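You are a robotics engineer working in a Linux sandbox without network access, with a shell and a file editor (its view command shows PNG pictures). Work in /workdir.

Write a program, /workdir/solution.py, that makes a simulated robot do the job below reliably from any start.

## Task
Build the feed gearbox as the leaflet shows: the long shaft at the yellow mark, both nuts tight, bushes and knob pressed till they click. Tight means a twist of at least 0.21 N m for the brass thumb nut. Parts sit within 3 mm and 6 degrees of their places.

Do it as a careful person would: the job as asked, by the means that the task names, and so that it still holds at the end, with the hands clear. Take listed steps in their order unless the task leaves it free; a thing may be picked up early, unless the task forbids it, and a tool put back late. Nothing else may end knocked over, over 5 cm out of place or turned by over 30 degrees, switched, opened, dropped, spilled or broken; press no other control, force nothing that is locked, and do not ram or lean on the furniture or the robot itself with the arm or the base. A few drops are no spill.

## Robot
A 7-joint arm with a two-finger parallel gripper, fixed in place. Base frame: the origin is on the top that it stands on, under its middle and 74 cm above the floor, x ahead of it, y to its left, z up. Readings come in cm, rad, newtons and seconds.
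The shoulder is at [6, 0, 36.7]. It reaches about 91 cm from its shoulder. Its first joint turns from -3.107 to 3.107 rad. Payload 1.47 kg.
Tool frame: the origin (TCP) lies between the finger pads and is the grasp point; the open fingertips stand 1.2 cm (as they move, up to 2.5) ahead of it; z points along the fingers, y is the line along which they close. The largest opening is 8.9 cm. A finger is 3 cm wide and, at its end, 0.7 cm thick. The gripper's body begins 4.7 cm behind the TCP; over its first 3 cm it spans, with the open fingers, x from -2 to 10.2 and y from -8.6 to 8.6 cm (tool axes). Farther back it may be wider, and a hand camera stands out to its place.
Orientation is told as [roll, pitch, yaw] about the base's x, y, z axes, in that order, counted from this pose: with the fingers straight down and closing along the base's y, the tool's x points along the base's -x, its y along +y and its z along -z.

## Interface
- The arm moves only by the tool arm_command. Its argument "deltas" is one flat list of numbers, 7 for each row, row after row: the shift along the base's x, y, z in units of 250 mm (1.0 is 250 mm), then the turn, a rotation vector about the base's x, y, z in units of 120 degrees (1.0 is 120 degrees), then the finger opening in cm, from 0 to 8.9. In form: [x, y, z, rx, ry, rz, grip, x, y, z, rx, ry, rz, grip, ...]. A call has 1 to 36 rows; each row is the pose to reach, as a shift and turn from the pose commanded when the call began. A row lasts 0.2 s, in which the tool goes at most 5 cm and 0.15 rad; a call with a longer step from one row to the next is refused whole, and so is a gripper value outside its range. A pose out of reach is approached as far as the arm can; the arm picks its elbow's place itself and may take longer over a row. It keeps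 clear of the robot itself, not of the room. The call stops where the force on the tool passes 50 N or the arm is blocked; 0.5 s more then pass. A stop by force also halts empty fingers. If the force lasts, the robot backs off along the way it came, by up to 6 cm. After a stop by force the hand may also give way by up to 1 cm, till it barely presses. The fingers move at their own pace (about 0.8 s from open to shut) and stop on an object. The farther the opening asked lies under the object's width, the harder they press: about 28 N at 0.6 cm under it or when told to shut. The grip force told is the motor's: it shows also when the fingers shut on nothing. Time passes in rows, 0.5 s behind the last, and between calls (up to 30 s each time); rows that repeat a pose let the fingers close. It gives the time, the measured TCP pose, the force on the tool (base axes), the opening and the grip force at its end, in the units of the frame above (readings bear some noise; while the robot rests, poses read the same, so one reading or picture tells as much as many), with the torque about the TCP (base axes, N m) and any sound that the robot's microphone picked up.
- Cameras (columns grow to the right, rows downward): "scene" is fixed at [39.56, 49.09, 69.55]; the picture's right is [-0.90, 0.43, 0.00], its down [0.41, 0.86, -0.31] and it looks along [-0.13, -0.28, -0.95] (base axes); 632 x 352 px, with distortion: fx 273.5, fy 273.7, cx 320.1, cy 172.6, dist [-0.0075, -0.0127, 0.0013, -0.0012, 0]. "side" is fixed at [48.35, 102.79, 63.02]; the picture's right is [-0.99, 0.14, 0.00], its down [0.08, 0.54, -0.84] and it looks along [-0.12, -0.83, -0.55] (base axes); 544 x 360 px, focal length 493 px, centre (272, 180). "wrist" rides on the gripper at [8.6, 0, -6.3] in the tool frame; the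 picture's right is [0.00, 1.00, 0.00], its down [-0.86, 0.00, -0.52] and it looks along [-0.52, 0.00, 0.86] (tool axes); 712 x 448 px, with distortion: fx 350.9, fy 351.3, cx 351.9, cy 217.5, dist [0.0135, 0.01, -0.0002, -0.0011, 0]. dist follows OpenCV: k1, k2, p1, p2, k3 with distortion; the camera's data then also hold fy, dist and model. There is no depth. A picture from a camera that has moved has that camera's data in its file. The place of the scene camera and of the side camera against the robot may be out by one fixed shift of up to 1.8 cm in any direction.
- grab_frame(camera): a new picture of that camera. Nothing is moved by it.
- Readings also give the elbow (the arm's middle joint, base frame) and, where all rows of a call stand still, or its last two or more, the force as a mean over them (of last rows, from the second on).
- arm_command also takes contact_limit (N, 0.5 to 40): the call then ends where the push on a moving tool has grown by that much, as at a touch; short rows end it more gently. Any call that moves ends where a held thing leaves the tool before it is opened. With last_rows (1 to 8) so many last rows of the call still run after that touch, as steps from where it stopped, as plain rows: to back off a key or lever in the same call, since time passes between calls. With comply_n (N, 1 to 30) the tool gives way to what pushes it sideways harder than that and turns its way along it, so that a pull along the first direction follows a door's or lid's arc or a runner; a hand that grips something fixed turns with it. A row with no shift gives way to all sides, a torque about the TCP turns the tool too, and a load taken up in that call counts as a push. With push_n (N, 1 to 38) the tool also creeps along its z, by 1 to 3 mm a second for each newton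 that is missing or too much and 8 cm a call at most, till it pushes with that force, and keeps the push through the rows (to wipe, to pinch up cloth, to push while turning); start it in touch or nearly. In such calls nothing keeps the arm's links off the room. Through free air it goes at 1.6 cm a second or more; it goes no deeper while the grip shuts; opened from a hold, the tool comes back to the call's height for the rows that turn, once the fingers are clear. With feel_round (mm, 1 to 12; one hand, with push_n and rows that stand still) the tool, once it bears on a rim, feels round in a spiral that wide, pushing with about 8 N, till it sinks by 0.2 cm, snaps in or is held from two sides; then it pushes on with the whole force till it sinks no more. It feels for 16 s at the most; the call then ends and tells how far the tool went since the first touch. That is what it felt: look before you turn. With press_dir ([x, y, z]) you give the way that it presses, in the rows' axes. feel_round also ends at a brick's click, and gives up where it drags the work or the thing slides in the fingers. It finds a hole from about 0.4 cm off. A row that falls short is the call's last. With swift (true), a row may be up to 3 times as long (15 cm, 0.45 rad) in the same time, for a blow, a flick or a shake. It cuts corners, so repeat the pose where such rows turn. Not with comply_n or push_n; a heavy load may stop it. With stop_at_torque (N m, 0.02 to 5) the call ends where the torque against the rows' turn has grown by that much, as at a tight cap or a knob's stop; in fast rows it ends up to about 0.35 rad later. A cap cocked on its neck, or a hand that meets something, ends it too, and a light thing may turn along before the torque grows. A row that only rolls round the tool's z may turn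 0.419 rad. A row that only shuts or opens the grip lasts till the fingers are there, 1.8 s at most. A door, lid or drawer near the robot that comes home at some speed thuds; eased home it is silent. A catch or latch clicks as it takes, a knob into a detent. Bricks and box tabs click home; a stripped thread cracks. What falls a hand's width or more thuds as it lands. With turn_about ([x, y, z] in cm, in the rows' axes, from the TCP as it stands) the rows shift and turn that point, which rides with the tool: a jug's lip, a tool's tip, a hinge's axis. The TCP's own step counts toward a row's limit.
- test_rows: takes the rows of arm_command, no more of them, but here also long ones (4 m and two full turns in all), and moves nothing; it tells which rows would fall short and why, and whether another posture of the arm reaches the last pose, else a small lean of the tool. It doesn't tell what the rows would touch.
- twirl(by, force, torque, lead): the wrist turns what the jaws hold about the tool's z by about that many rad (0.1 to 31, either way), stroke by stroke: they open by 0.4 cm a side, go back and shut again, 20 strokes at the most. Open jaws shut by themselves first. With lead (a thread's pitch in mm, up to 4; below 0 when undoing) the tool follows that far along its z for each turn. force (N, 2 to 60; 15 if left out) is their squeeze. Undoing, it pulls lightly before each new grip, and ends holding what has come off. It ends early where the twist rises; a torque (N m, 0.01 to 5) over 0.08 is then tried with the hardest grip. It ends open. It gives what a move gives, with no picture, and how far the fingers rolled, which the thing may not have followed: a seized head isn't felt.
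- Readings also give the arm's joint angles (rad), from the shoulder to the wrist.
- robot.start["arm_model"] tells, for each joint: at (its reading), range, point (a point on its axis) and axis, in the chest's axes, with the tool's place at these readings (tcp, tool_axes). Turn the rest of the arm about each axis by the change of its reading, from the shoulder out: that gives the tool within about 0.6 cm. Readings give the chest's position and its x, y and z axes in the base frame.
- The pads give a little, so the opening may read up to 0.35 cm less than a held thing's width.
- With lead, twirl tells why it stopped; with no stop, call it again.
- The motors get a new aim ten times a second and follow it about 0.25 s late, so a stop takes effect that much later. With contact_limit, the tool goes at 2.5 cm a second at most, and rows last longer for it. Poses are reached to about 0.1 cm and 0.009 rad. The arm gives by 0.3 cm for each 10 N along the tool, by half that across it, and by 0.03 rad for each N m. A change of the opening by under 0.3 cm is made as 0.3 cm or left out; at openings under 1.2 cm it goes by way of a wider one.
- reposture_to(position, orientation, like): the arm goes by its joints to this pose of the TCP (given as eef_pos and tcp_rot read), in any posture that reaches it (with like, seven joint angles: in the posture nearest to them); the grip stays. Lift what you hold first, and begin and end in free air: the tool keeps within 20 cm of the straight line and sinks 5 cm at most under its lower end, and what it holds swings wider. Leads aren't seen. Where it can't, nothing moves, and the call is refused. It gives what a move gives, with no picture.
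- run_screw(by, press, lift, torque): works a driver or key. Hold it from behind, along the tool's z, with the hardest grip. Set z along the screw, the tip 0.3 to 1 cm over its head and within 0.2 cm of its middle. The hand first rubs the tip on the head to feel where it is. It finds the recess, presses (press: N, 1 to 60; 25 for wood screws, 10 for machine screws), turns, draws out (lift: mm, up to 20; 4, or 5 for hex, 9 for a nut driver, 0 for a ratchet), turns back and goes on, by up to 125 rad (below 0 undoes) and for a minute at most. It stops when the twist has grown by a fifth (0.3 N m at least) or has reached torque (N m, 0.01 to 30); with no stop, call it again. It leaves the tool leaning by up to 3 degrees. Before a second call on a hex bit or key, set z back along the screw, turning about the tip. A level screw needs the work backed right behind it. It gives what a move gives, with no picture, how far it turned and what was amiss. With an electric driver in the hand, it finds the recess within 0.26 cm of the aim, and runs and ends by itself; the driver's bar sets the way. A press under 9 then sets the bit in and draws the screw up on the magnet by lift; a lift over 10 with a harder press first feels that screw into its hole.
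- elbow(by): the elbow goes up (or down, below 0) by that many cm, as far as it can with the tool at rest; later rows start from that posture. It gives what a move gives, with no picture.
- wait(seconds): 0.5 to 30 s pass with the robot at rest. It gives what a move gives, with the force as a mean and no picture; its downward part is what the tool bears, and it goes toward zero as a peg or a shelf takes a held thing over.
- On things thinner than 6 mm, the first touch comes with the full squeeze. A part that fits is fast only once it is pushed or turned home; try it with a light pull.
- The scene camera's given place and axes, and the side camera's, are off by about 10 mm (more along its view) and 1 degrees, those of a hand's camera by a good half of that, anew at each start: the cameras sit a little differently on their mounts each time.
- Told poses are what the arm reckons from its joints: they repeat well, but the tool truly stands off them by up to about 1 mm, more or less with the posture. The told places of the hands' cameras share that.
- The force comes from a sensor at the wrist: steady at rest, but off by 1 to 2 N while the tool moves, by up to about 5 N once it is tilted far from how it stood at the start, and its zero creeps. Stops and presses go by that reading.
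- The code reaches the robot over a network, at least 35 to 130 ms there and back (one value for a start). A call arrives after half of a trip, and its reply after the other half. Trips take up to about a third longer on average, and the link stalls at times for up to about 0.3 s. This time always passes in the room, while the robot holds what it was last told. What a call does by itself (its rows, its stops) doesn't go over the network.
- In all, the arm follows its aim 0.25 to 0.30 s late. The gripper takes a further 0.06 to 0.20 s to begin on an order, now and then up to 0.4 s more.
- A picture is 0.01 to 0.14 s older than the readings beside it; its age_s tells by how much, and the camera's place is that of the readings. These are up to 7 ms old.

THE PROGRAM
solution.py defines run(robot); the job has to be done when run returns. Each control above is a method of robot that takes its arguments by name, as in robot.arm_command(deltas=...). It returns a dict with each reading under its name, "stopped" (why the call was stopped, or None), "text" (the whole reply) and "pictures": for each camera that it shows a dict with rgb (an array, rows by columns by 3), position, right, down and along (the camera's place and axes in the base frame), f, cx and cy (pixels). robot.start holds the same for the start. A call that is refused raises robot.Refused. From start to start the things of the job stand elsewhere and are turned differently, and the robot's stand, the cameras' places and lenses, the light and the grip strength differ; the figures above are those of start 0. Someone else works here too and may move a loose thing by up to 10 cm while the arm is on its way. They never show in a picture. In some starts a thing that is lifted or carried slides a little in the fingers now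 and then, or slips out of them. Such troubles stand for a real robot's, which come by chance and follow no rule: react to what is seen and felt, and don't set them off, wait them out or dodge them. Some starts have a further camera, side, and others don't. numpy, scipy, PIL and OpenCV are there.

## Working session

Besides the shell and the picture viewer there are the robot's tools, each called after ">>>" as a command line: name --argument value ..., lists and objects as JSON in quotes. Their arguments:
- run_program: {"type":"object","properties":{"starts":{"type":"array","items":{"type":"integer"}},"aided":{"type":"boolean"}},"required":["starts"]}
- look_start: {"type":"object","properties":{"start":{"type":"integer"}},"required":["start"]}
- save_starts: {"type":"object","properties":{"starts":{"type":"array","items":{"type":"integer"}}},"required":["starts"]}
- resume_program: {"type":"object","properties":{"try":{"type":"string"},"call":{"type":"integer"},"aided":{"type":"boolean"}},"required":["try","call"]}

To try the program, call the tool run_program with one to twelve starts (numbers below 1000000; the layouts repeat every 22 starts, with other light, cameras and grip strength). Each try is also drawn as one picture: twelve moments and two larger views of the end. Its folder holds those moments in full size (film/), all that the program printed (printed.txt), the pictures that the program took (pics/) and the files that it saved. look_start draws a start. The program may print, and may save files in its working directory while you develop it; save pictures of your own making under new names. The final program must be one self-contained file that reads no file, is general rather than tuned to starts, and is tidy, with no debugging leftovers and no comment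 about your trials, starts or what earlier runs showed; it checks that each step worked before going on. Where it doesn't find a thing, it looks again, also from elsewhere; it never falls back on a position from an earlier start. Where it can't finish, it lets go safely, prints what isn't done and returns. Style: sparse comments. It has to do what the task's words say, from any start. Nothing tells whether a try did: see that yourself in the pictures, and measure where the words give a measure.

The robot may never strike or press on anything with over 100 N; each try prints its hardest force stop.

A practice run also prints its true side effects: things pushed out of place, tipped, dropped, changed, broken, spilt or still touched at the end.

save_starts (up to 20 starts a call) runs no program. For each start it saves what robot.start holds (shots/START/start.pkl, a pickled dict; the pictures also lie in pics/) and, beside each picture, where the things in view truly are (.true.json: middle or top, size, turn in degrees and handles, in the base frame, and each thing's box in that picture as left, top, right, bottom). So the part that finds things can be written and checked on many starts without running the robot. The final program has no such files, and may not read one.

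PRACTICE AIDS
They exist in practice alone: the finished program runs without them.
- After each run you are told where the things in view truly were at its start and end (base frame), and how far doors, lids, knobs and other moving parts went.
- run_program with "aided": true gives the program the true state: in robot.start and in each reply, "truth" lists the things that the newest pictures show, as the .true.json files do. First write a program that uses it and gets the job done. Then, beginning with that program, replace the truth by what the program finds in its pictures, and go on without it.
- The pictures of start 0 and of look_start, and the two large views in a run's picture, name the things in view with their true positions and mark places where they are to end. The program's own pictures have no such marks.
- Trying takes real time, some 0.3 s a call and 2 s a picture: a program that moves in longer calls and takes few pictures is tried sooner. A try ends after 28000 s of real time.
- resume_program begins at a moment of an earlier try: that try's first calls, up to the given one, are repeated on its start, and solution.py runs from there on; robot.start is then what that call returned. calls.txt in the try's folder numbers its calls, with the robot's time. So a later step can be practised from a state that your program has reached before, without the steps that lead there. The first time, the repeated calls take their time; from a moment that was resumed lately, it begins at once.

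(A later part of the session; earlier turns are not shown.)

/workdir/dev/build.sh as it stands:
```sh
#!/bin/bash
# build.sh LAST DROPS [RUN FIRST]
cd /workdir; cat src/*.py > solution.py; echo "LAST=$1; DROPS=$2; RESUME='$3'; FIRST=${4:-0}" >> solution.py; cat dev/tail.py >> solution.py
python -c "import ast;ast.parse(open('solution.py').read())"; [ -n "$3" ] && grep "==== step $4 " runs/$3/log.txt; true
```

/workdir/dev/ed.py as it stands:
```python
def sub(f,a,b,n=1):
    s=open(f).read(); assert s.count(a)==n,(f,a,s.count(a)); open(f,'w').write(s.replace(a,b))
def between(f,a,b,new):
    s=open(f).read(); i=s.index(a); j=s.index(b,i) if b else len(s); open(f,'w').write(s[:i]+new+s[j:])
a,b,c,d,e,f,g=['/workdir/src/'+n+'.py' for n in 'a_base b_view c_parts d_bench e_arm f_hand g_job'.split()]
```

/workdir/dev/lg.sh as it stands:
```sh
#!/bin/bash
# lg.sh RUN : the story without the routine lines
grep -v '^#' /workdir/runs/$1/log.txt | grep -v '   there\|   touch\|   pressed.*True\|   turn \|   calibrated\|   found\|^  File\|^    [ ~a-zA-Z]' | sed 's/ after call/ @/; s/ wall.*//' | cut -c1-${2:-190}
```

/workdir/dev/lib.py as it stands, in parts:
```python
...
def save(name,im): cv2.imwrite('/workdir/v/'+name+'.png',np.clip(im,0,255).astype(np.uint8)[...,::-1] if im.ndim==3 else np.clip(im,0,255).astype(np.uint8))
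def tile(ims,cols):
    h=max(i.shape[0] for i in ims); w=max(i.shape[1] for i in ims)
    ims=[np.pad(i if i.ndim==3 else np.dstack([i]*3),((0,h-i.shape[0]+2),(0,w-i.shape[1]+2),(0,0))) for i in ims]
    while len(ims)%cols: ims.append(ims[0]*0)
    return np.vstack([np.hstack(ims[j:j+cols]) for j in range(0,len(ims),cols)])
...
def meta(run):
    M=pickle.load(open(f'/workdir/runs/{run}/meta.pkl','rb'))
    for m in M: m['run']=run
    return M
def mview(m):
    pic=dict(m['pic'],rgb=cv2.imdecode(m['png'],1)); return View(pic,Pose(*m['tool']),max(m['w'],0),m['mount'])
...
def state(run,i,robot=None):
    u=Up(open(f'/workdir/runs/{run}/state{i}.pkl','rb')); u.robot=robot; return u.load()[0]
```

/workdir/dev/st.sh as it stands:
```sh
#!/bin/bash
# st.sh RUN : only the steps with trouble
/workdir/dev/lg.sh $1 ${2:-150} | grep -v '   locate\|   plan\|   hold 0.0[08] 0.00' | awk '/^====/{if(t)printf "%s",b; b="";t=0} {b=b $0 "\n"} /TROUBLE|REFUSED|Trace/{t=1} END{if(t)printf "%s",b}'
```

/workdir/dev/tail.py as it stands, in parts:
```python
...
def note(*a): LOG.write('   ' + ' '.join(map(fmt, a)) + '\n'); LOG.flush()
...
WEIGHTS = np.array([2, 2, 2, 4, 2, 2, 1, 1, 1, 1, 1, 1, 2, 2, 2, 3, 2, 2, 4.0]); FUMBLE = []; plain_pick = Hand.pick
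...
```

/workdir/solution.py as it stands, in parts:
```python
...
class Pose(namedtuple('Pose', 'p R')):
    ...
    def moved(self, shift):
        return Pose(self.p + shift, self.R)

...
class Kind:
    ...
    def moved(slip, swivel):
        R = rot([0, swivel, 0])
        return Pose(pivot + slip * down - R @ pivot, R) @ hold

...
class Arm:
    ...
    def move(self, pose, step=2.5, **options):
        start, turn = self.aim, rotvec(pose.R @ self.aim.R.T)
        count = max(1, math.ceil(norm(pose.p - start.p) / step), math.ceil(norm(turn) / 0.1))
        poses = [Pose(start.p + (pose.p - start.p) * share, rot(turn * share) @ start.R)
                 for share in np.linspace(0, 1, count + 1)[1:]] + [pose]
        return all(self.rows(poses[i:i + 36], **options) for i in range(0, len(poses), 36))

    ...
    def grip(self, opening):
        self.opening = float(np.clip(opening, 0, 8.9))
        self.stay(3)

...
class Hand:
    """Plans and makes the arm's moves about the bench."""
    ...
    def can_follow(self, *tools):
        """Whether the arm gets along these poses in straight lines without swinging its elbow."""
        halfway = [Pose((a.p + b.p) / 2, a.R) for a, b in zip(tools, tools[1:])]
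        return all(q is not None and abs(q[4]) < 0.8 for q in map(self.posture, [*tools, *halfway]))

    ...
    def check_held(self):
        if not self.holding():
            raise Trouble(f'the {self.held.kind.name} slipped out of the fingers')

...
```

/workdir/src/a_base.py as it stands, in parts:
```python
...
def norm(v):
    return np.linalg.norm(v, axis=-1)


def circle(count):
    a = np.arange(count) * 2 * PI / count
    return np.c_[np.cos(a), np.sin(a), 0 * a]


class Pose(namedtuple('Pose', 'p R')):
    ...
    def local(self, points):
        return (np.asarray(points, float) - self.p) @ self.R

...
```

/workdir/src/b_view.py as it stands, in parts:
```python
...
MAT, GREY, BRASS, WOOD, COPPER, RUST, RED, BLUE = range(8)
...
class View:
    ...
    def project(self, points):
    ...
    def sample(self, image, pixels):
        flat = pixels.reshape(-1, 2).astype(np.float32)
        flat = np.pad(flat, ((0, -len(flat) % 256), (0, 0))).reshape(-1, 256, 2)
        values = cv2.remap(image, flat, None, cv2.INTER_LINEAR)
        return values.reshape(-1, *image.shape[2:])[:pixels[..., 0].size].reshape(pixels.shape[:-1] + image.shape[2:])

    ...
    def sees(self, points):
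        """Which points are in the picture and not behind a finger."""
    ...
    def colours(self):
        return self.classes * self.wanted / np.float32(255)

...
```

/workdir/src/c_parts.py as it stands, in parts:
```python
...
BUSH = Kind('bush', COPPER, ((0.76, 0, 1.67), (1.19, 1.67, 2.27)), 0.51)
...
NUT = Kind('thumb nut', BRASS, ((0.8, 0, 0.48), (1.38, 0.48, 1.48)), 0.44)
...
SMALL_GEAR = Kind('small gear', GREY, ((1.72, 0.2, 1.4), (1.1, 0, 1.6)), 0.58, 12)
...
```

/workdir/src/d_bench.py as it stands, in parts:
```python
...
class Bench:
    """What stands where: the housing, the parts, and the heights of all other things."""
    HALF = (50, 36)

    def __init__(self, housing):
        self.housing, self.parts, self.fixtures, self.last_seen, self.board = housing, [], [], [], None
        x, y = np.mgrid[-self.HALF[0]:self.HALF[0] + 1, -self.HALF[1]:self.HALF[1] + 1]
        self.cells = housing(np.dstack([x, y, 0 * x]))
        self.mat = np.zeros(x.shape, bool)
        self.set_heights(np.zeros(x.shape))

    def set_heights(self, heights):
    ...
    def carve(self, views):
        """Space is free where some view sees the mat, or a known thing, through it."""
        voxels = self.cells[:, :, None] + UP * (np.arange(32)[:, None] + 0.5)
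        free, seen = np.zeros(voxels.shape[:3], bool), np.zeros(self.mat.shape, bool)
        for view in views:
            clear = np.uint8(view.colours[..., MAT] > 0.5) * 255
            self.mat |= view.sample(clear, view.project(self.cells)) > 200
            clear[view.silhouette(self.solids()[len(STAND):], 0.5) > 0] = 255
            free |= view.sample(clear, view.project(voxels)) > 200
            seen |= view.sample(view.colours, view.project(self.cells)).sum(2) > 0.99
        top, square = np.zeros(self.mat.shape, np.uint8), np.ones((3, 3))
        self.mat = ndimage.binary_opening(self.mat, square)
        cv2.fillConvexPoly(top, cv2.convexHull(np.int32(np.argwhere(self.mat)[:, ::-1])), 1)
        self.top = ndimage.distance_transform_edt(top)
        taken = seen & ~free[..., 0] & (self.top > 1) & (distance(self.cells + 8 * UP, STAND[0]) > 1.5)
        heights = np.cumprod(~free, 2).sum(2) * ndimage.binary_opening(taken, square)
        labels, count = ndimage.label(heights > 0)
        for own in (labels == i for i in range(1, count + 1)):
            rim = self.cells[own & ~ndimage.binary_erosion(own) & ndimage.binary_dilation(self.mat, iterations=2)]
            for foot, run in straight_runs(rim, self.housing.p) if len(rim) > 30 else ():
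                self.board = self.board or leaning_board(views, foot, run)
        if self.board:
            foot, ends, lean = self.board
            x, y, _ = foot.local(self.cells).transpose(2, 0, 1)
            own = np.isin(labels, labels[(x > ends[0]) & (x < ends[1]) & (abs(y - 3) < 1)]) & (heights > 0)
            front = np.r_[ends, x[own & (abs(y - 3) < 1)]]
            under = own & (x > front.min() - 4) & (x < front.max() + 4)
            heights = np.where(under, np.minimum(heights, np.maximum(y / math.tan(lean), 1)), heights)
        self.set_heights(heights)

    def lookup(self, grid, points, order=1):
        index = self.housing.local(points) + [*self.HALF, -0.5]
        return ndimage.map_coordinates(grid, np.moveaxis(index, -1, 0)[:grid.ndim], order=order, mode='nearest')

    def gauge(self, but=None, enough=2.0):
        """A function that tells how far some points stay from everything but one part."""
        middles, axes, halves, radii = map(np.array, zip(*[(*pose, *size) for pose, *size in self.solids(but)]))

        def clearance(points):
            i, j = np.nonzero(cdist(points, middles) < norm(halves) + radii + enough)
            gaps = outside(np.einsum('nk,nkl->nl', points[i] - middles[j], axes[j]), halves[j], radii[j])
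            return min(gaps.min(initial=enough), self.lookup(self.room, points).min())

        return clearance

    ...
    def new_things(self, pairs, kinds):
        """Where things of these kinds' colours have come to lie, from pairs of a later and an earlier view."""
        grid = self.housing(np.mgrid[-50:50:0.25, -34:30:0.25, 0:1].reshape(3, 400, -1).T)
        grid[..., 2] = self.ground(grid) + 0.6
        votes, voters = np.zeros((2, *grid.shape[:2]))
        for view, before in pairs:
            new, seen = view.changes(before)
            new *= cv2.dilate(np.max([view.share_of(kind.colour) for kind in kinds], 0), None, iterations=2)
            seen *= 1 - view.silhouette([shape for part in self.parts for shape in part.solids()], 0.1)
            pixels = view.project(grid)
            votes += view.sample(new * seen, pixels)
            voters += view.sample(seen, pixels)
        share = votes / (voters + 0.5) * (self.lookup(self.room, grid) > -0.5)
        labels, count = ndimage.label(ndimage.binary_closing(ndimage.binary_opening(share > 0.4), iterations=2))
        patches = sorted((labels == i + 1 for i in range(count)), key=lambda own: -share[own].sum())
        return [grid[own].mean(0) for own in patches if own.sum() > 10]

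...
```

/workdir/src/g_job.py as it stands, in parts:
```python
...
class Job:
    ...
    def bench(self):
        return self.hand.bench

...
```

```bash
cd /workdir && cat > dev/t2.py <<'E'
exec(open('/workdir/dev/lib.py').read())
ims=[]
for run,idx in (('022_start28',list(range(0,13))+list(range(238,254))),('022_start26',range(13)),('022_start25',range(15)),('022_start40',range(13))):
    M=meta(run); H=state(run,0).bench.housing; mount=M[-1]['mount']
    x,y=np.meshgrid(np.arange(-80,80,.2),np.arange(35,-60,-.2)); P=H(np.dstack([x,y,0*x])); best=np.full(x.shape,-1.0); im=np.zeros(x.shape+(3,))
    for i in idx:
        v=mview(dict(M[i],mount=mount)); px=v.project(P); ok=v.sees(P)&(v.camera.local(P)[...,2]>5); g=v.sample(v.colours[...,MAT].copy(),px); s=np.where(ok,g+v.camera.p[2]/norm(v.camera.p-P),-1); up=s>best; best[up]=s[up]; im[up]=v.sample(v.rgb,px)[up]
    im=np.ascontiguousarray(im)
    for a in range(-80,80,10):
        for b in range(-60,40,10): cv2.circle(im,(int((a+80)*5),int((35-b)*5)),3 if a==0 or b==0 else 2,(255,0,255),-1)
    ims.append(im)
save('t',tile(ims,2))
E
python dev/t2.py
```

```text
(no output)
```

View /workdir/v/t.png

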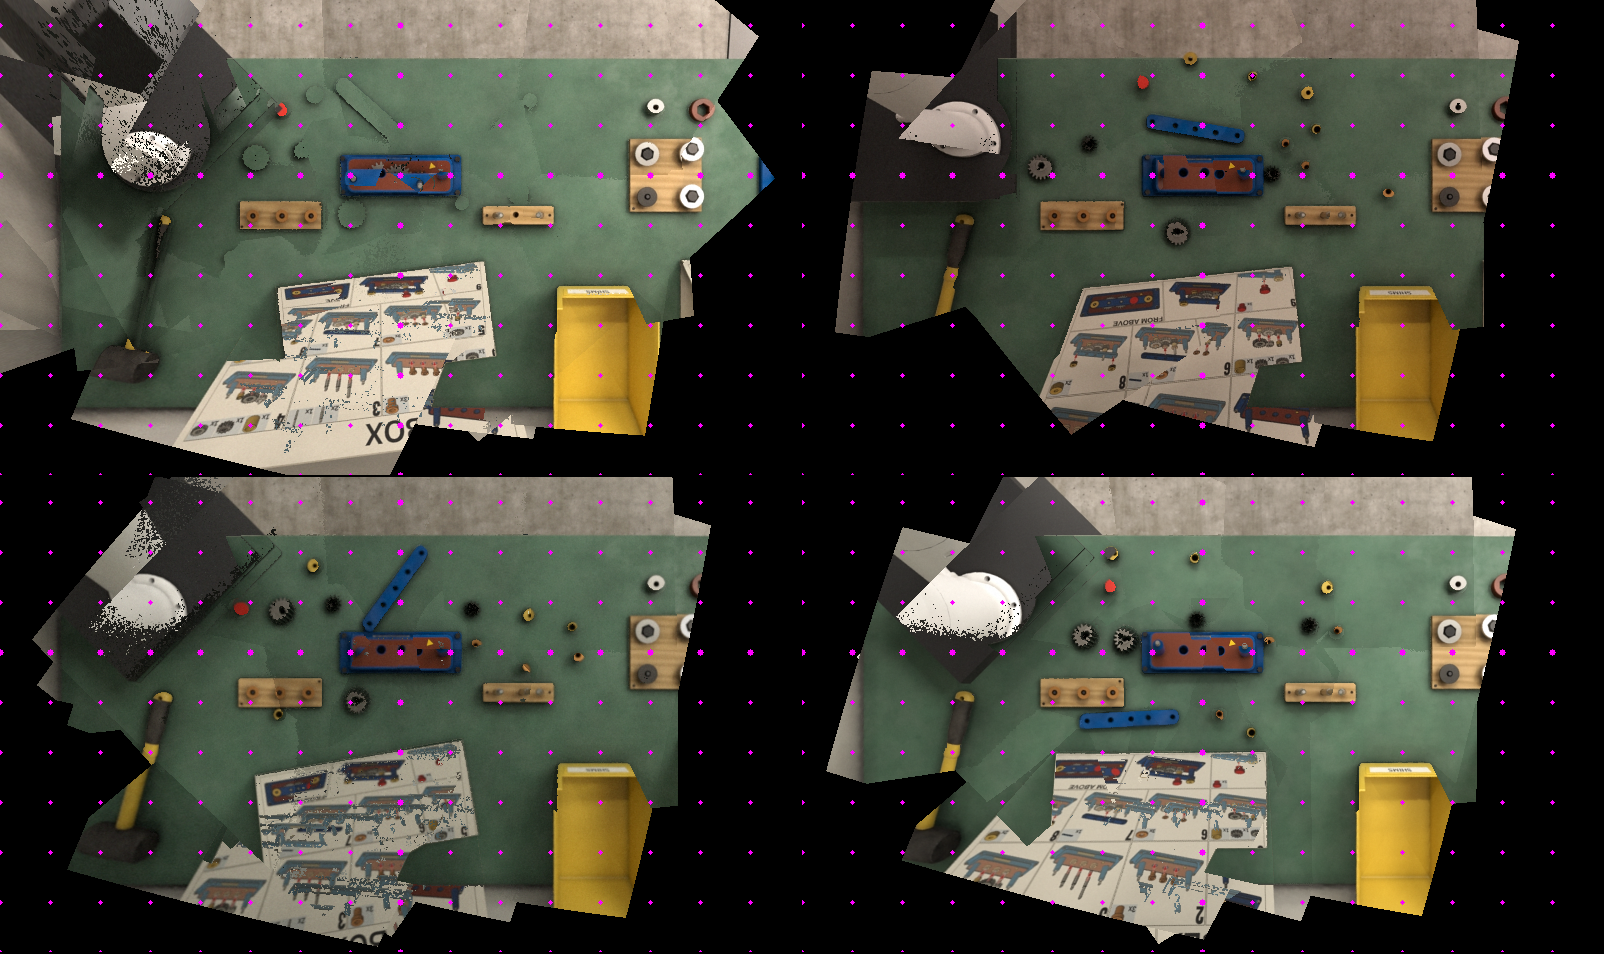

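```bash
cd /workdir && grep -n "self.room\|bench.room" src/*.py | cut -c1-200; python - <<'E'
import glob,re
for f in sorted(glob.glob('/workdir/runs/0*/log.txt')):
    L=open(f).read().split('\n')
    for i,l in enumerate(L):
        if 'slipped out' in l and 'TROUBLE' in l and not any('PRACTICE' in x for x in L[max(0,i-4):i]):
            c=[x for x in L[max(0,i-8):i] if x.startswith('#')][-3:]
            print(f.split('/')[3], l.split('the ')[1].split(' slipped')[0], ' || '.join(re.sub(r' t\d+| F\[.*?\]| Tz\S+| yaw\S+| q[-\d. ]*','',x)[:75].split(' ',1)[1] for x in c))
E
```

```text
src/d_bench.py:108:        self.room = ndimage.distance_transform_edt(~taken) - 0.8 if taken.any() else np.full(taken.shape, 99.0)
src/d_bench.py:155:            return min(gaps.min(initial=enough), self.lookup(self.room, points).min())
src/d_bench.py:179:        share = votes / (voters + 0.5) * (self.lookup(self.room, grid) > -0.5)
src/d_bench.py:187:        room = np.minimum(np.minimum(room, self.top), self.lookup(self.room, self.cells) - 3)
src/f_hand.py:120:            wrist = min(self.bench.lookup(self.bench.room, joints[4:5])[0], joints[4, 2] - 2,
017_start1 long shaft look 30 || arm_  p[62.14, 33.22, 13.34] w0.41stopped in row 8: the held thing lef || arm_  p[62.14, 33.19, 18.29] w0.41
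017_start3 bush look 23 || arm_  p[68.6, 49.56, 6.01] w2.4 || arm_  p[68.58, 49.55, 16.53] w1.65heard: thud | stopped in row 6: the 
017_start5 large gear look 43 || arm_  p[32.48, -7.41, 5.05] w5.4 || arm_  p[32.48, -7.39, 14.9] w4.64stopped in row 5: the held thing left
017_start5 thumb nut look 91 || arm_  p[43.54, 7.36, 5.18] w1.99stopped in row 4: the held thing left  || arm_  p[43.49, 7.34, 15.48] w1.99
017_start9 bush look 15 || arm_  p[52.22, 25.89, 5.94] w2.41 || arm_  p[52.21, 25.8, 14.77] w1.58stopped in row 5: the held thing left 
018_start10 bridge look 36 || arm_  p[32.22, 30.18, 4.65] w2.99 || arm_  p[32.18, 30.18, 13.5] w2.15stopped in row 5: the held thing left
018_start7 spacer look 21 || arm_  p[45.06, 54.14, 5.33] w1.99 || arm_  p[45.02, 54.01, 15.27] w1.16stopped in row 6: the held thing left
019_start28 bush look 30 || arm_  p[37.8, 42.81, 6.0] w2.4 || arm_  p[37.81, 42.79, 16.58] w1.65stopped in row 6: the held thing lef
019_start28 long shaft look 100 || arm_  p[37.18, 41.99, 3.76] w1.29 || arm_  p[37.22, 41.96, 12.06] w0.39stopped in row 4: the held thing lef
021_start28 bush arm_  p[55.5, 29.95, 3.37] w1.59 || arm_ {'contact_limit': 14} p[55.48, 29.99, 4.88] w1.59 || arm_  p[55.41, 29.93, 15.79] w0.81stopped in row 6: the held thing lef
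021_start29 bush arm_  p[56.69, 30.0, 4.19] w2.4 || arm_ {'contact_limit': 14} p[56.68, 30.03, 6.01] w2.4 || arm_  p[56.63, 30.0, 15.3] w1.6stopped in row 5: the held thing left th
021_start29 bush arm_  p[32.37, 34.35, 4.14] w2.4 || arm_ {'contact_limit': 14} p[32.39, 34.34, 6.02] w2.4 || arm_  p[32.34, 34.25, 14.78] w1.6stopped in row 5: the held thing left
021_start29 small gear arm_  p[38.68, 39.03, 2.89] w3.36 || arm_ {'contact_limit': 14} p[38.69, 39.01, 5.29] w3.36 || arm_  p[38.62, 39.02, 15.43] w2.52heard: thud | stopped in row 6: the 
022_start28 bush arm_  p[37.69, 42.67, 4.11] w2.4 || arm_ {'contact_limit': 14} p[37.67, 42.6, 6.03] w2.4 || arm_  p[37.68, 42.6, 14.79] w1.59stopped in row 5: the held thing left
022_start28 short shaft arm_  p[36.68, 41.18, 2.81] w1.29 || arm_ {'contact_limit': 14} p[36.69, 41.2, 3.95] w1.29 || arm_  p[36.64, 41.11, 14.46] w0.39stopped in row 5: the held thing lef
022_start28 thumb nut arm_  p[16.29, 28.36, 2.97] w2.79 || arm_ {'contact_limit': 14} p[16.28, 28.34, 5.16] w2.79 || arm_  p[16.31, 28.25, 14.66] w2.04stopped in row 5: the held thing lef
022_start28 thumb nut repo  p[21.42, 22.89, 31.5] w2.07 || repo  p[31.57, 37.88, 15.45] w2.07 || arm_ {'contact_limit': 8} p[31.53, 37.87, 4.04] w2.07
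022_start41 short shaft arm_  p[60.07, 10.22, 2.73] w1.27 || arm_ {'contact_limit': 14} p[60.1, 10.17, 3.73] w1.27 || arm_  p[59.99, 10.22, 14.37] w0.4stopped in row 5: the held thing left
022_start41 large gear arm_  p[18.82, -3.13, 2.91] w5.39 || arm_ {'contact_limit': 14} p[18.85, -3.15, 4.83] w5.39 || arm_  p[18.83, -3.16, 13.57] w4.65stopped in row 5: the held thing lef
```

```bash
cd /workdir && python - <<'E'
exec(open('/workdir/dev/ed.py').read())
sub(d, "    HALF = (50, 36)\n", "    HALF, WALLS = (50, 36), (-64, -43)\n")
sub(d, "        self.mat = np.zeros(x.shape, bool)\n", "        self.mat, self.open = np.zeros((2, *x.shape), bool)\n")
sub(d, "        taken = seen & ~free[..., 0]", "        self.open |= ndimage.binary_opening(free[..., 0], square)\n        taken = seen & ~free[..., 0]")
sub(d, "    def gauge(self, but=None", '''    def room_at(self, points):
        """How far points are from the walls and from things that are no parts."""
        return np.minimum(self.lookup(self.room, points), (self.housing.local(points)[..., :2] - self.WALLS).min(-1))

    def gauge(self, but=None''')
sub(d, "self.lookup(self.room, points).min())", "self.room_at(points).min())")
sub(d, "np.mgrid[-50:50:0.25, -34:30:0.25, 0:1].reshape(3, 400, -1).T", "np.mgrid[-44:44:0.25, -34:30:0.25, 0:1][..., 0].T")
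sub(d, "* (self.lookup(self.room, grid) > -0.5)", "* self.lookup(self.open, grid, 0)")
sub(d, "self.lookup(self.room, self.cells) - 3)", "self.room_at(self.cells) - 3)")
sub(f, "self.bench.lookup(self.bench.room, joints[4:5])[0]", "self.bench.room_at(joints[4:5])[0]")
E
cat > dev/t3.py <<'E'
exec(open('/workdir/dev/lib.py').read())
run='022_start28'; M=meta(run); J=state(run,17); old=state(run,0).bench
b=Bench(old.housing); b.parts,b.fixtures=old.parts,old.fixtures; b.carve(J.first_views); b.parts=J.bench.parts
save('t',cv2.resize(np.uint8(b.open.T[::-1])*255,None,fx=6,fy=6,interpolation=0))
def spots(idx,k):
    V=[mview(M[i]) for i in idx]
    pairs=[(v,min(J.first_views,key=lambda o:norm(o.camera.p-v.camera.p))) for v in V]
    print([b.housing.local(s).round(1).tolist() for s in b.new_things(pairs,k)])
for k in NUT,SMALL_GEAR,BUSH: spots(range(238,246),[k]); spots(range(222,230),[k])
E
python dev/t3.py; python dev/dry.py 1 4 8 19
```

```text
[]
[]
[[-18.5, -8.1, 2.0], [-24.0, -8.3, 2.0], [-29.4, -8.4, 2.1], [-28.2, -11.0, 0.6], [-24.8, -11.0, 0.6], [28.2, -7.9, 2.8], [-25.2, -29.9, 0.6], [-25.4, -33.4, 0.6]]
[[-18.9, -8.1, 1.9], [-25.3, -32.6, 0.6], [18.7, -29.9, 0.6]]
[]
[]
1: bush [77. 37.] t40; spacer [59. 50.] t-16; spacer [16. -4.] t-32; large gear [19.  9.] t-16; calls 360 jumps 73 bad [] 56 s
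4: bush [ 85. -11.] t32; large gear [17. -6.] t-24; calls 354 jumps 67 bad [] 39 s
8: bush [86. -6.] t32; large gear [20.  1.] t-16; knob [22. 10.] t-16; calls 355 jumps 68 bad [] 43 s
19: spacer [ 15. -14.] t-32; large gear [19. -3.] t-24; calls 370 jumps 70 bad [] 45 s
```

```bash
cd /workdir && cat >> dev/tail.py <<'E'
plain_look = Hand.has_swivelled
def fumbling_look(hand):
    if OVER and FUMBLE:
        rng, arm = FUMBLE.pop(), hand.arm
        shift = np.r_[rng.normal(0, 1.5, 2) * (rng.random() < 0.75), 0]; goal = arm.aim.moved(shift)
        if hand.can_follow(arm.aim, goal): arm.move(goal)
        note('PRACTICE DROP over the housing', hand.held.kind.name, shift)
        arm.grip(hand.span + 0.7); arm.grip(hand.span - 0.8); hand.check_held()
    return plain_look(hand)
Hand.has_swivelled = fumbling_look
if OVER: Hand.pick = plain_pick; WEIGHTS = np.ones(19)
E
sed -i "s/FIRST=\${4:-0}\"/FIRST=\${4:-0}; OVER=\${OVER:-0}\"/" dev/build.sh; OVER=1 dev/build.sh 19 3; grep -n "^LAST" solution.py
```

```text
1896:LAST=19; DROPS=3; RESUME=''; FIRST=0; OVER=1
```

>>> run_program --starts '[52,54,55,56,57,59]' --aided true

```text
start 52: the program ran to its end; ended at 1835 s after 1020 calls; force stops 0; side effects: gear nut on the floor; picture: runs/023_start52/film.png
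truly, at the start (base frame, cm): long gear shaft middle [72.4, -15.5, 5.1], turned 180.0 degrees; shaft washer middle [30.4, -15.5, 2.1], turned 180.0 degrees; short gear shaft middle [77.2, -15.5, 4.1], turned 180.0 degrees; shaft washer middle [24.9, -15.5, 2.1], turned 180.0 degrees; short gear shaft middle [67.6, -15.5, 4.1], turned 180.0 degrees; shaft washer middle [19.4, -15.5, 2.1], turned 180.0 degrees; small gear middle [34.9, -8.7, 0.8], turned -155.0 degrees; large gear middle [20.0, 0.5, 0.8], turned -156.0 degrees; small gear middle [74.2, -9.0, 0.8], turned -101.0 degrees; large gear middle [27.7, -9.2, 0.8], turned 7.0 degrees; gear spacer middle [67.6, 11.5, 0.8], turned -151.0 degrees; gear spacer middle [38.7, -14.4, 0.8], turned -166.0 degrees; gear bridge middle [48.9, 6.1, 0.5], turned 34.0 degrees; flanged bush middle [86.1, -5.7, 1.2], turned -5.0 degrees; flanged bush middle [67.3, 7.1, 1.2], turned 17.0 degrees; flanged bush middle [63.4, -7.4, 1.2], turned 105.0 degrees
truly, at the end (base frame, cm): long gear shaft middle [52.9, -7.5, 5.5], turned -166.0 degrees; shaft washer middle [52.9, -7.5, 6.7], turned 155.0 degrees; short gear shaft middle [44.8, -7.5, 4.5], turned -167.0 degrees; shaft washer middle [48.8, -7.5, 6.7], turned -157.0 degrees; short gear shaft middle [48.8, -7.5, 4.5], turned -153.0 degrees; shaft washer middle [44.9, -7.5, 6.7], turned -146.0 degrees; small gear middle [52.9, -7.5, 4.1], turned 15.0 degrees; large gear middle [44.8, -7.5, 5.7], turned -167.0 degrees; small gear middle [48.8, -7.5, 5.7], turned -96.0 degrees; large gear middle [48.8, -7.5, 4.1], turned 89.0 degrees; gear spacer middle [52.8, -7.5, 5.7], turned -176.0 degrees; gear spacer middle [44.9, -7.5, 4.1], turned -77.0 degrees; gear bridge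 middle [48.8, -7.5, 7.5], turned 0.0 degrees; flanged bush middle [44.9, -7.5, 2.2], turned -22.0 degrees; flanged bush middle [48.9, -7.5, 2.2], turned -71.0 degrees; flanged bush middle [52.9, -7.5, 2.2], turned 100.0 degrees
shot(i); FUMBLE[:] = [rng] if i in chosen else []; JOB.do(STEPS[i])
                                                           ~~~~~~^^^^^^^^^^
  File "solution.py", line 1872, in do
    raise Trouble(f'the {step.kind.name} could not be fitted')
<run_path>.Trouble: the thumb nut could not be fitted

cpu 264 MB 485

start 54: the program ran to its end; ended at 2982 s after 1630 calls; force stops 0; side effects: none; picture: runs/023_start54/film.png
truly, at the start (base frame, cm): long gear shaft middle [62.2, 33.2, 5.1], turned -135.0 degrees; shaft washer middle [32.5, 3.5, 2.1], turned -135.0 degrees; short gear shaft middle [65.6, 36.6, 4.0], turned -135.0 degrees; shaft washer middle [28.6, -0.3, 2.1], turned -135.0 degrees; short gear shaft middle [58.8, 29.9, 4.0], turned -135.0 degrees; shaft washer middle [24.7, -4.2, 2.1], turned -135.0 degrees; small gear middle [20.2, 19.6, 0.8], turned -126.0 degrees; large gear middle [18.8, 5.6, 0.8], turned -116.0 degrees; small gear middle [51.2, 24.9, 0.8], turned -81.0 degrees; large gear middle [29.4, 8.8, 0.8], turned 37.0 degrees; gear spacer middle [38.1, 46.4, 0.8], turned -117.0 degrees; gear spacer middle [31.9, 23.8, 0.8], turned -26.0 degrees; gear bridge middle [32.2, 30.1, 0.5], turned -135.0 degrees; flanged bush middle [75.6, 43.0, 1.2], turned -34.0 degrees; flanged bush middle [44.0, 36.6, 1.2], turned 29.0 degrees; flanged bush middle [53.5, 39.5, 1.2], turned -104.0 degrees
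truly, at the end (base frame, cm): long gear shaft middle [42.8, 25.1, 5.5], turned -120.0 degrees; shaft washer middle [32.5, 3.5, 2.1], turned -135.0 degrees; short gear shaft middle [37.1, 19.4, 4.5], turned -121.0 degrees; shaft washer middle [28.6, -0.3, 2.1], turned -135.0 degrees; short gear shaft middle [39.9, 22.3, 4.4], turned -123.0 degrees; shaft washer middle [24.7, -4.2, 2.1], turned -135.0 degrees; small gear middle [39.9, 22.3, 5.7], turned -123.0 degrees; large gear middle [18.8, 5.6, 0.8], turned -116.0 degrees; small gear middle [42.8, 25.1, 4.1], turned 0.0 degrees; large gear middle [39.9, 22.3, 4.1], turned 117.0 degrees; gear spacer middle [42.7, 25.2, 5.7], turned -146.0 degrees; gear spacer middle [37.0, 19.4, 4.1], turned -112.0 degrees; gear bridge middle [32.2, 30.1, 0.5], turned -135.0 degrees; flanged bush middle [37.1, 19.5, 2.2], turned -38.0 degrees; flanged bush middle [42.8, 25.1, 2.2], turned 19.0 degrees; flanged bush middle [39.9, 22.3, 2.2], turned -41.0 degrees
hot(i); FUMBLE[:] = [rng] if i in chosen else []; JOB.do(STEPS[i])
                                                           ~~~~~~^^^^^^^^^^
  File "solution.py", line 1872, in do
    raise Trouble(f'the {step.kind.name} could not be fitted')
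<run_path>.Trouble: the small gear could not be fitted

cpu 663 MB 501

start 55: the program ran to its end; ended at 2671 s after 1106 calls; force stops 0; side effects: none; picture: runs/023_start55/film.png
truly, at the start (base frame, cm): long gear shaft middle [62.2, 33.2, 5.1], turned -135.0 degrees; shaft washer middle [32.5, 3.5, 2.1], turned -135.0 degrees; short gear shaft middle [65.6, 36.6, 4.0], turned -135.0 degrees; shaft washer middle [28.6, -0.3, 2.1], turned -135.0 degrees; short gear shaft middle [58.8, 29.9, 4.0], turned -135.0 degrees; shaft washer middle [24.7, -4.2, 2.1], turned -135.0 degrees; small gear middle [25.4, 15.6, 0.8], turned -76.0 degrees; large gear middle [17.6, -1.0, 0.8], turned -102.0 degrees; small gear middle [42.2, 42.9, 0.8], turned 159.0 degrees; large gear middle [29.6, 9.3, 0.8], turned 152.0 degrees; gear spacer middle [49.9, 35.8, 0.8], turned 78.0 degrees; gear spacer middle [42.4, 8.7, 0.8], turned 78.0 degrees; gear bridge middle [32.2, 30.1, 0.5], turned -135.0 degrees; flanged bush middle [53.2, 49.7, 1.2], turned 56.0 degrees; flanged bush middle [47.1, 39.7, 1.2], turned -131.0 degrees; flanged bush middle [55.7, 25.5, 1.2], turned 0.0 degrees
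truly, at the end (base frame, cm): long gear shaft middle [42.8, 25.1, 5.5], turned -121.0 degrees; shaft washer middle [42.7, 25.1, 6.7], turned 176.0 degrees; short gear shaft middle [37.1, 19.5, 4.5], turned -122.0 degrees; shaft washer middle [39.9, 22.3, 6.7], turned -104.0 degrees; short gear shaft middle [39.9, 22.3, 4.5], turned -21.0 degrees; shaft washer middle [37.1, 19.5, 6.7], turned -85.0 degrees; small gear middle [42.7, 25.1, 4.1], turned -60.0 degrees; large gear middle [37.1, 19.5, 5.7], turned -122.0 degrees; small gear middle [39.9, 22.3, 5.7], turned 159.0 degrees; large gear middle [39.9, 22.3, 4.1], turned -81.0 degrees; gear spacer middle [42.7, 25.1, 5.7], turned 67.0 degrees; gear spacer middle [37.1, 19.5, 4.1], turned 112.0 degrees; gear bridge middle [39.9, 22.3, 7.5], turned -135.0 degrees; flanged bush middle [37.1, 19.5, 2.2], turned 41.0 degrees; flanged bush middle [39.9, 22.3, 2.2], turned -132.0 degrees; flanged bush middle [42.8, 25.1, 2.2], turned 0.0 degrees
done
cpu 1603 MB 437

start 56: the program ran to its end; ended at 4879 s after 2631 calls; force stops 0; side effects: none; picture: runs/023_start56/film.png
truly, at the start (base frame, cm): long gear shaft middle [72.4, -15.5, 5.1], turned 180.0 degrees; shaft washer middle [30.4, -15.5, 2.1], turned 180.0 degrees; short gear shaft middle [77.2, -15.5, 4.1], turned 180.0 degrees; shaft washer middle [24.9, -15.5, 2.1], turned 180.0 degrees; short gear shaft middle [67.6, -15.5, 4.1], turned 180.0 degrees; shaft washer middle [19.4, -15.5, 2.1], turned 180.0 degrees; small gear middle [33.8, 2.2, 0.8], turned -165.0 degrees; large gear middle [18.6, 2.5, 0.8], turned 163.0 degrees; small gear middle [70.0, -9.1, 0.8], turned -131.0 degrees; large gear middle [29.9, -5.6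, 0.8], turned -168.0 degrees; gear spacer middle [65.1, 9.1, 0.8], turned -121.0 degrees; gear spacer middle [44.9, 11.7, 0.8], turned 5.0 degrees; gear bridge middle [49.4, 1.4, 0.5], turned 172.0 degrees; flanged bush middle [82.3, 0.0, 1.2], turned -69.0 degrees; flanged bush middle [74.4, 4.8, 1.2], turned 75.0 degrees; flanged bush middle [63.7, -3.3, 1.2], turned -135.0 degrees
truly, at the end (base frame, cm): long gear shaft middle [52.9, -7.6, 5.5], turned -165.0 degrees; shaft washer middle [30.4, -15.5, 2.1], turned 180.0 degrees; short gear shaft middle [44.9, -7.6, 4.5], turned -133.0 degrees; shaft washer middle [24.9, -15.5, 2.1], turned 180.0 degrees; short gear shaft middle [48.9, -7.5, 4.5], turned -166.0 degrees; shaft washer middle [19.4, -15.5, 2.1], turned 180.0 degrees; small gear middle [33.8, 2.2, 0.8], turned -165.0 degrees; large gear middle [18.6, 2.5, 0.8], turned 163.0 degrees; small gear middle [52.9, -7.6, 4.1], turned -167.0 degrees; large gear middle [48.8, -7.5, 4.1], turned -108.0 degrees; gear spacer middle [53.0, -7.5, 5.7], turned 156.0 degrees; gear spacer middle [45.0, -7.6, 4.1], turned -145.0 degrees; gear bridge middle [49.4, 1.4, 0.5], turned 172.0 degrees; flanged bush middle [44.9, -7.5, 2.2], turned -88.0 degrees; flanged bush middle [48.9, -7.5, 2.2], turned 60.0 degrees; flanged bush middle [52.9, -7.5, 2.2], turned -150.0 degrees
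hot(i); FUMBLE[:] = [rng] if i in chosen else []; JOB.do(STEPS[i])
                                                           ~~~~~~^^^^^^^^^^
  File "solution.py", line 1872, in do
    raise Trouble(f'the {step.kind.name} could not be fitted')
<run_path>.Trouble: the small gear could not be fitted

cpu 1454 MB 884

start 57: the program ran to its end; ended at 874 s after 564 calls; force stops 0; side effects: none; picture: runs/023_start57/film.png
truly, at the start (base frame, cm): long gear shaft middle [62.2, 33.2, 5.1], turned -135.0 degrees; shaft washer middle [32.5, 3.5, 2.1], turned -135.0 degrees; short gear shaft middle [65.6, 36.6, 4.0], turned -135.0 degrees; shaft washer middle [28.6, -0.3, 2.1], turned -135.0 degrees; short gear shaft middle [58.8, 29.9, 4.0], turned -135.0 degrees; shaft washer middle [24.7, -4.2, 2.1], turned -135.0 degrees; small gear middle [26.5, 12.9, 0.8], turned -136.0 degrees; large gear middle [21.8, 2.0, 0.8], turned -141.0 degrees; small gear middle [48.6, 44.2, 0.8], turned -69.0 degrees; large gear middle [41.2, 10.9, 0.8], turned -163.0 degrees; gear spacer middle [71.8, 41.2, 0.8], turned -147.0 degrees; gear spacer middle [32.4, -6.9, 0.8], turned 59.0 degrees; gear bridge middle [29.8, 26.7, 0.5], turned 59.0 degrees; flanged bush middle [51.8, 50.7, 1.2], turned -109.0 degrees; flanged bush middle [61.4, 38.2, 1.2], turned -163.0 degrees; flanged bush middle [38.2, 39.4, 1.2], turned 33.0 degrees
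truly, at the end (base frame, cm): long gear shaft middle [42.8, 25.1, 5.5], turned -120.0 degrees; shaft washer middle [32.5, 3.5, 2.1], turned -135.0 degrees; short gear shaft middle [37.1, 19.5, 4.4], turned -121.0 degrees; shaft washer middle [28.6, -0.3, 2.1], turned -135.0 degrees; short gear shaft middle [40.0, 22.3, 4.5], turned -117.0 degrees; shaft washer middle [24.7, -4.2, 2.1], turned -135.0 degrees; small gear middle [42.7, 25.1, 4.1], turned -180.0 degrees; large gear middle [21.8, 2.0, 0.8], turned -141.0 degrees; small gear middle [32.6, 22.1, 1.7], turned -26.0 degrees; large gear middle [40.0, 22.3, 4.1], turned -117.0 degrees; gear spacer middle [42.8, 25.2, 5.7], turned -147.0 degrees; gear spacer middle [37.1, 19.5, 4.1], turned 94.0 degrees; gear bridge middle [29.8, 26.7, 0.5], turned 59.0 degrees; flanged bush middle [37.1, 19.5, 2.2], turned -129.0 degrees; flanged bush middle [39.9, 22.3, 2.2], turned -85.0 degrees; flanged bush middle [42.8, 25.1, 2.2], turned 13.0 degrees
hot(i); FUMBLE[:] = [rng] if i in chosen else []; JOB.do(STEPS[i])
                                                           ~~~~~~^^^^^^^^^^
  File "solution.py", line 1872, in do
    raise Trouble(f'the {step.kind.name} could not be fitted')
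<run_path>.Trouble: the small gear could not be fitted

cpu 133 MB 385

start 59: the program ran to its end; ended at 2356 s after 1178 calls; force stops 0; side effects: none; picture: runs/023_start59/film.png
truly, at the start (base frame, cm): long gear shaft middle [72.4, -15.5, 5.1], turned 180.0 degrees; shaft washer middle [30.4, -15.5, 2.1], turned 180.0 degrees; short gear shaft middle [77.2, -15.5, 4.1], turned 180.0 degrees; shaft washer middle [24.9, -15.5, 2.1], turned 180.0 degrees; short gear shaft middle [67.6, -15.5, 4.1], turned 180.0 degrees; shaft washer middle [19.4, -15.5, 2.1], turned 180.0 degrees; small gear middle [26.5, 0.7, 0.8], turned 170.0 degrees; large gear middle [18.2, -1.8, 0.8], turned -167.0 degrees; small gear middle [72.5, 6.0, 0.8], turned 73.0 degrees; large gear middle [27.7, -8.1, 0.8], turned -175.0 degrees; gear spacer middle [67.3, 1.8, 0.8], turned -5.0 degrees; gear spacer middle [17.7, -23.5, 0.8], turned 134.0 degrees; gear bridge middle [47.8, 6.6, 0.5], turned -33.0 degrees; flanged bush middle [79.9, -10.4, 1.2], turned -43.0 degrees; flanged bush middle [75.0, -6.7, 1.2], turned 59.0 degrees; flanged bush middle [62.3, -17.9, 1.2], turned -147.0 degrees
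truly, at the end (base frame, cm): long gear shaft middle [52.9, -7.5, 5.5], turned -166.0 degrees; shaft washer middle [52.8, -7.5, 6.7], turned -156.0 degrees; short gear shaft middle [44.9, -7.5, 4.5], turned -156.0 degrees; shaft washer middle [48.8, -7.5, 6.7], turned -156.0 degrees; short gear shaft middle [48.9, -7.5, 4.5], turned -175.0 degrees; shaft washer middle [44.8, -7.6, 6.7], turned -166.0 degrees; small gear middle [52.9, -7.5, 4.1], turned 135.0 degrees; large gear middle [44.9, -7.6, 5.7], turned -96.0 degrees; small gear middle [48.9, -7.5, 5.7], turned 59.0 degrees; large gear middle [48.9, -7.5, 4.1], turned -110.0 degrees; gear spacer middle [44.9, -7.6, 4.1], turned -11.0 degrees; gear spacer middle [52.9, -7.6, 5.7], turned -43.0 degrees; gear bridge middle [48.8, -7.5, 7.5], turned 0.0 degrees; flanged bush middle [44.9, -7.5, 2.2], turned -86.0 degrees; flanged bush middle [48.9, -7.5, 2.2], turned 113.0 degrees; flanged bush middle [52.9, -7.5, 2.2], turned -152.0 degrees
done
cpu 303 MB 484
```

```bash
cd /workdir; for s in 52 57 54; do echo "##### $s"; dev/st.sh 023_start$s 140 | grep -v '   sink\|REFUSED' | head -75; done
```

```text
##### 52
==== step 1 bush @ 71
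   grasp bush [67.32, 7.0, 4.14] -170.00 0.00 3.50 0.67 2.40
   PRACTICE DROP over the housing bush [-0.153, -0.324, 0.0]
   TROUBLE the bush slipped out of the fingers
   spots [[25.6, 2.7, 0.6]] ['bush']
   identify [25.61, 2.75, 0.6] [('bush', 1.25)]
   stray bush [74.53, -4.86, 2.27] 180.00 0.00
   grasp bush [74.6, -4.29, 3.47] -100.00 -16.00 2.62 1.24 1.52
   parked bush 108.00 56.07
   identify [8.0, 10.0, 1.46] [('bush', 0.99)]
   stray bush [55.22, 2.05, 0.72] 75.07 0.00
   grasp bush [57.34, 2.6, 3.5] -164.70 -24.00 3.50 0.53 2.40
   parked bush 0.00 51.12
   identify [6.0, -10.0, 1.14] [('bush', 1.36)]
   stray bush [54.98, -17.69, 0.0] 0.00 -0.00
   grasp bush [54.99, -17.68, 4.14] 160.00 0.00 3.50 0.67 2.40
==== step 6 small gear @ 355
   grasp small gear [34.58, -8.84, 2.89] -169.92 0.00 4.47 1.00 3.37
   TROUBLE the small gear is not where it was
   spots [[-13.9, -1.2, 0.8], [18.8, 2.0, 0.6], [18.8, 2.1, 0.8], [18.6, -7.9, 2.8]] ['small gear']
   identify [-13.94, -1.16, 0.8] [('small gear', 0.91)]
   stray small gear [35.0, -8.72, 0.0] 0.00 -0.00
   identify [18.85, 1.96, 0.6] [('small gear', 0.87)]
   stray small gear [67.69, -5.57, 0.0] 0.00 -0.00
   grasp small gear [34.18, -8.89, 2.89] 9.81 0.00 4.47 0.70 3.37
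   hold 0.16 0.00 0.01 0.44
   is_at small gear 0.36 0.75
==== step 7 large gear @ 442
   grasp large gear [27.78, -9.17, 2.64] 105.47 0.00 6.50 1.00 5.40
   PRACTICE DROP over the housing large gear [-0.0, 0.0, 0.0]
   TROUBLE the large gear slipped out of the fingers
   spots [[0.3, -0.1, 3.2], [18.6, -7.9, 2.8]] ['large gear']
   identify [0.26, -0.15, 3.21] [('large gear', 1.03)]
   stray large gear [48.94, -7.49, 3.27] 0.00 3.27
==== step 16 thumb nut @ 711
   grasp thumb nut [30.07, 12.64, 2.94] -150.00 0.00 3.90 1.06 2.80
   PRACTICE DROP over the housing thumb nut [0.024, 1.287, 0.0]
   TROUBLE the thumb nut slipped out of the fingers
   spots [] ['thumb nut']
   identify [8.52, 1.29, 8.71] [('thumb nut', 0.0)]
   identify [-18.81, 20.16, 0.74] [('thumb nut', 0.0)]
   grasp thumb nut [75.59, 10.58, 2.94] -170.00 0.00 3.90 1.06 2.80
   is_at thumb nut 0.77 0.67
==== step 17 thumb nut @ 806
   spots [] ['thumb nut']
   identify [8.52, 1.29, 8.71] [('thumb nut', 0.0)]
   identify [-18.81, 20.16, 0.74] [('thumb nut', 0.0)]
   surveyed 9 0
   spots [] ['thumb nut']
   identify [8.52, 1.29, 8.71] [('thumb nut', 0.0)]
   identify [-18.81, 20.16, 0.74] [('thumb nut', 0.0)]
   surveyed 8 1
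   spots [] ['thumb nut']
   identify [8.52, 1.29, 8.71] [('thumb nut', 0.0)]
   identify [-18.81, 20.16, 0.74] [('thumb nut', 0.0)]
   surveyed 9 0
   spots [] ['thumb nut']
   identify [8.52, 1.29, 8.71] [('thumb nut', 0.0)]
   identify [-18.81, 20.16, 0.74] [('thumb nut', 0.0)]
Traceback (most recent call last):
<run_path>.Trouble: the thumb nut could not be fitted
##### 57
==== step 1 bush @ 72
   grasp bush [61.05, 38.44, 4.14] 140.00 0.00 3.50 0.67 2.40
   PRACTICE DROP over the housing bush [-1.146, -1.568, 0.0]
   TROUBLE the bush slipped out of the fingers
   spots [[-1.4, -0.2, 3.2]] ['bush']
   identify [-1.45, -0.21, 3.2] [('bush', 1.28)]
   stray bush [38.73, 20.79, 2.6] 0.00 2.60
   grasp bush [38.73, 20.78, 6.74] -150.00 0.00 3.50 0.67 2.40
==== step 10 small gear @ 380
   grasp small gear [48.59, 44.14, 2.89] -144.61 0.00 4.47 1.00 3.37
   PRACTICE DROP over the housing small gear [-1.062, -0.708, 0.0]
   TROUBLE the small gear slipped out of the fingers
   spots [[-3.1, -1.0, 3.4], [-4.9, 5.0, 0.8], [-5.1, 5.4, 0.6], [18.6, -7.9, 2.8], [28.2, -7.7, 2.8]] ['small gear']
   identify [-3.12, -1.02, 3.42] [('small gear', 0.32)]
   identify [-4.9, 4.99, 0.8] [('small gear', 0.73)]
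   stray small gear [32.99, 21.49, 1.26] 53.54 0.00
   grasp small gear [32.11, 22.63, 3.83] -50.91 0.00 4.47 0.76 3.37
   TROUBLE there is no room to put the small gear down
   TROUBLE there is no room to put the small gear down
   TROUBLE there is no room to put the small gear down
   TROUBLE there is no room to put the small gear down
   TROUBLE there is no room to put the small gear down
   TROUBLE there is no room to put the small gear down
   TROUBLE there is no room to put the small gear down
   TROUBLE there is no room to put the small gear down
   TROUBLE there is no room to put the small gear down
   TROUBLE there is no room to put the small gear down
   TROUBLE there is no room to put the small gear down
   TROUBLE there is no room to put the small gear down
   TROUBLE there is no room to put the small gear down
   TROUBLE there is no room to put the small gear down
   TROUBLE there is no room to put the small gear down
Traceback (most recent call last):
<run_path>.Trouble: the small gear could not be fitted
##### 54
==== step 1 bush @ 75
   grasp bush [53.57, 39.57, 4.14] -140.00 0.00 3.50 0.67 2.40
   TROUBLE the bush is not where it was
   spots [[18.6, 10.7, 1.1], [18.8, 10.9, 0.6]] ['bush']
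   identify [18.59, 10.7, 1.14] [('bush', 1.34)]
   stray bush [45.58, 43.06, 0.0] 0.00 -0.00
   grasp bush [45.62, 43.06, 4.14] -130.00 0.00 3.50 0.67 2.40
   TROUBLE the bush does not go into its place
   parked bush 0.00 0.00
   identify [16.0, 9.0, 1.14] [('bush', 1.34)]
   stray bush [44.68, 40.01, 0.0] 0.00 -0.00
   grasp bush [44.72, 40.04, 4.14] -130.00 0.00 3.50 0.67 2.40
   TROUBLE the bush does not go into its place
   parked bush 0.00 0.11
   identify [18.0, 3.0, 1.14] [('bush', 0.99)]
   stray bush [49.45, 36.65, 0.76] 76.33 0.00
   grasp bush [51.19, 38.11, 3.5] -137.54 -24.00 3.50 0.52 2.40
   parked bush 0.00 52.32
   identify [7.0, 18.0, 1.14] [('bush', 1.32)]
   stray bush [32.13, 40.06, 0.0] 0.00 -0.00
   grasp bush [32.17, 40.1, 4.14] -120.00 0.00 3.50 0.67 2.40
==== step 2 bush @ 527
   grasp bush [75.07, 42.81, 4.18] -150.00 32.00 3.50 0.57 2.40
   parked bush 0.00 31.80
   identify [16.0, 9.0, 1.14] [('bush', 1.3)]
   stray bush [44.79, 40.15, 0.0] 0.00 0.00
   grasp bush [44.84, 40.16, 4.14] -130.00 0.00 3.50 0.67 2.40
   TROUBLE the bush does not go into its place
   parked bush 0.00 0.00
   identify [18.0, 3.0, 1.14] [('bush', 1.32)]
   stray bush [50.19, 37.04, 0.0] 0.00 -0.00
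   grasp bush [50.21, 37.05, 4.14] -140.00 0.00 3.50 0.67 2.40
==== step 7 large gear @ 862
   grasp large gear [29.38, 8.83, 2.64] 117.70 0.00 6.50 1.00 5.40
   is_at large gear 0.62 0.93
==== step 10 small gear @ 935
   grasp small gear [20.21, 19.86, 2.9] -142.27 -8.00 4.47 0.99 3.37
   PRACTICE DROP over the housing small gear [-0.133, 0.079, 0.0]
   TROUBLE the small gear slipped out of the fingers
   spots [[18.6, -7.9, 2.8], [23.4, -7.7, 2.8], [28.2, -7.7, 2.8]] ['small gear']
   identify [18.62, -7.88, 2.8] [('small gear', 0.61)]
   identify [20.04, -10.61, 1.72] [('small gear', 0.67)]
   identify [17.86, -11.94, 1.71] [('small gear', 0.72)]
   stray small gear [60.52, 24.82, 1.62] 75.91 0.00
   TROUBLE the small gear lies where the fingers cannot get at it
   spots [[18.6, -7.9, 2.8], [23.4, -7.7, 2.8], [28.2, -7.7, 2.8]] ['small gear']
   identify [18.62, -7.88, 2.8] [('small gear', 0.56)]
   identify [20.03, -10.61, 1.72] [('small gear', 0.6)]
   identify [23.44, -7.69, 2.8] [('small gear', 0.5)]
   identify [17.26, -12.07, 1.81] [('small gear', 0.56)]
   identify [28.21, -7.75, 2.8] [('small gear', 0.48)]
   identify [26.36, -11.88, 1.97] [('small gear', 0.49)]
   stray small gear [62.99, 28.85, 2.64] 90.00 0.94
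   grasp small gear [61.54, 29.98, 4.86] -45.53 8.00 4.47 0.40 3.37
   TROUBLE the fingers missed the small gear
   spots [[18.6, -7.9, 2.8], [23.5, -7.7, 2.8], [28.2, -7.7, 2.8]] ['small gear']
   identify [18.62, -7.88, 2.8] [('small gear', 0.59)]
   identify [19.67, -10.6, 1.72] [('small gear', 0.64)]
   identify [20.2, -12.1, 1.8] [('small gear', 0.74)]
   stray small gear [62.06, 26.33, 1.62] 76.26 0.00
   TROUBLE the small gear lies where the fingers cannot get at it
   spots [[18.7, -7.8, 2.8], [23.4, -7.7, 2.8], [28.2, -7.7, 2.8]] ['small gear']
   identify [18.66, -7.8, 2.8] [('small gear', 0.64)]
   identify [20.06, -10.59, 1.72] [('small gear', 0.66)]
   identify [20.57, -12.11, 1.8] [('small gear', 0.7)]
   stray small gear [63.73, 27.9, 1.62] 76.32 0.00
   TROUBLE the small gear lies where the fingers cannot get at it
   spots [[18.7, -7.8, 2.8], [23.5, -7.7, 2.8]] ['small gear']
   identify [18.66, -7.8, 2.8] [('small gear', 0.57)]
   identify [19.93, -10.58, 1.72] [('small gear', 0.71)]
   stray small gear [62.26, 28.41, 1.71] 90.00 0.00
   TROUBLE the small gear lies where the fingers cannot get at it
   spots [[18.7, -7.8, 2.8], [23.5, -7.7, 2.8], [28.2, -7.7, 2.8]] ['small gear']
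   identify [18.66, -7.8, 2.8] [('small gear', 0.62)]
   identify [19.27, -10.6, 2.02] [('small gear', 0.59)]
```

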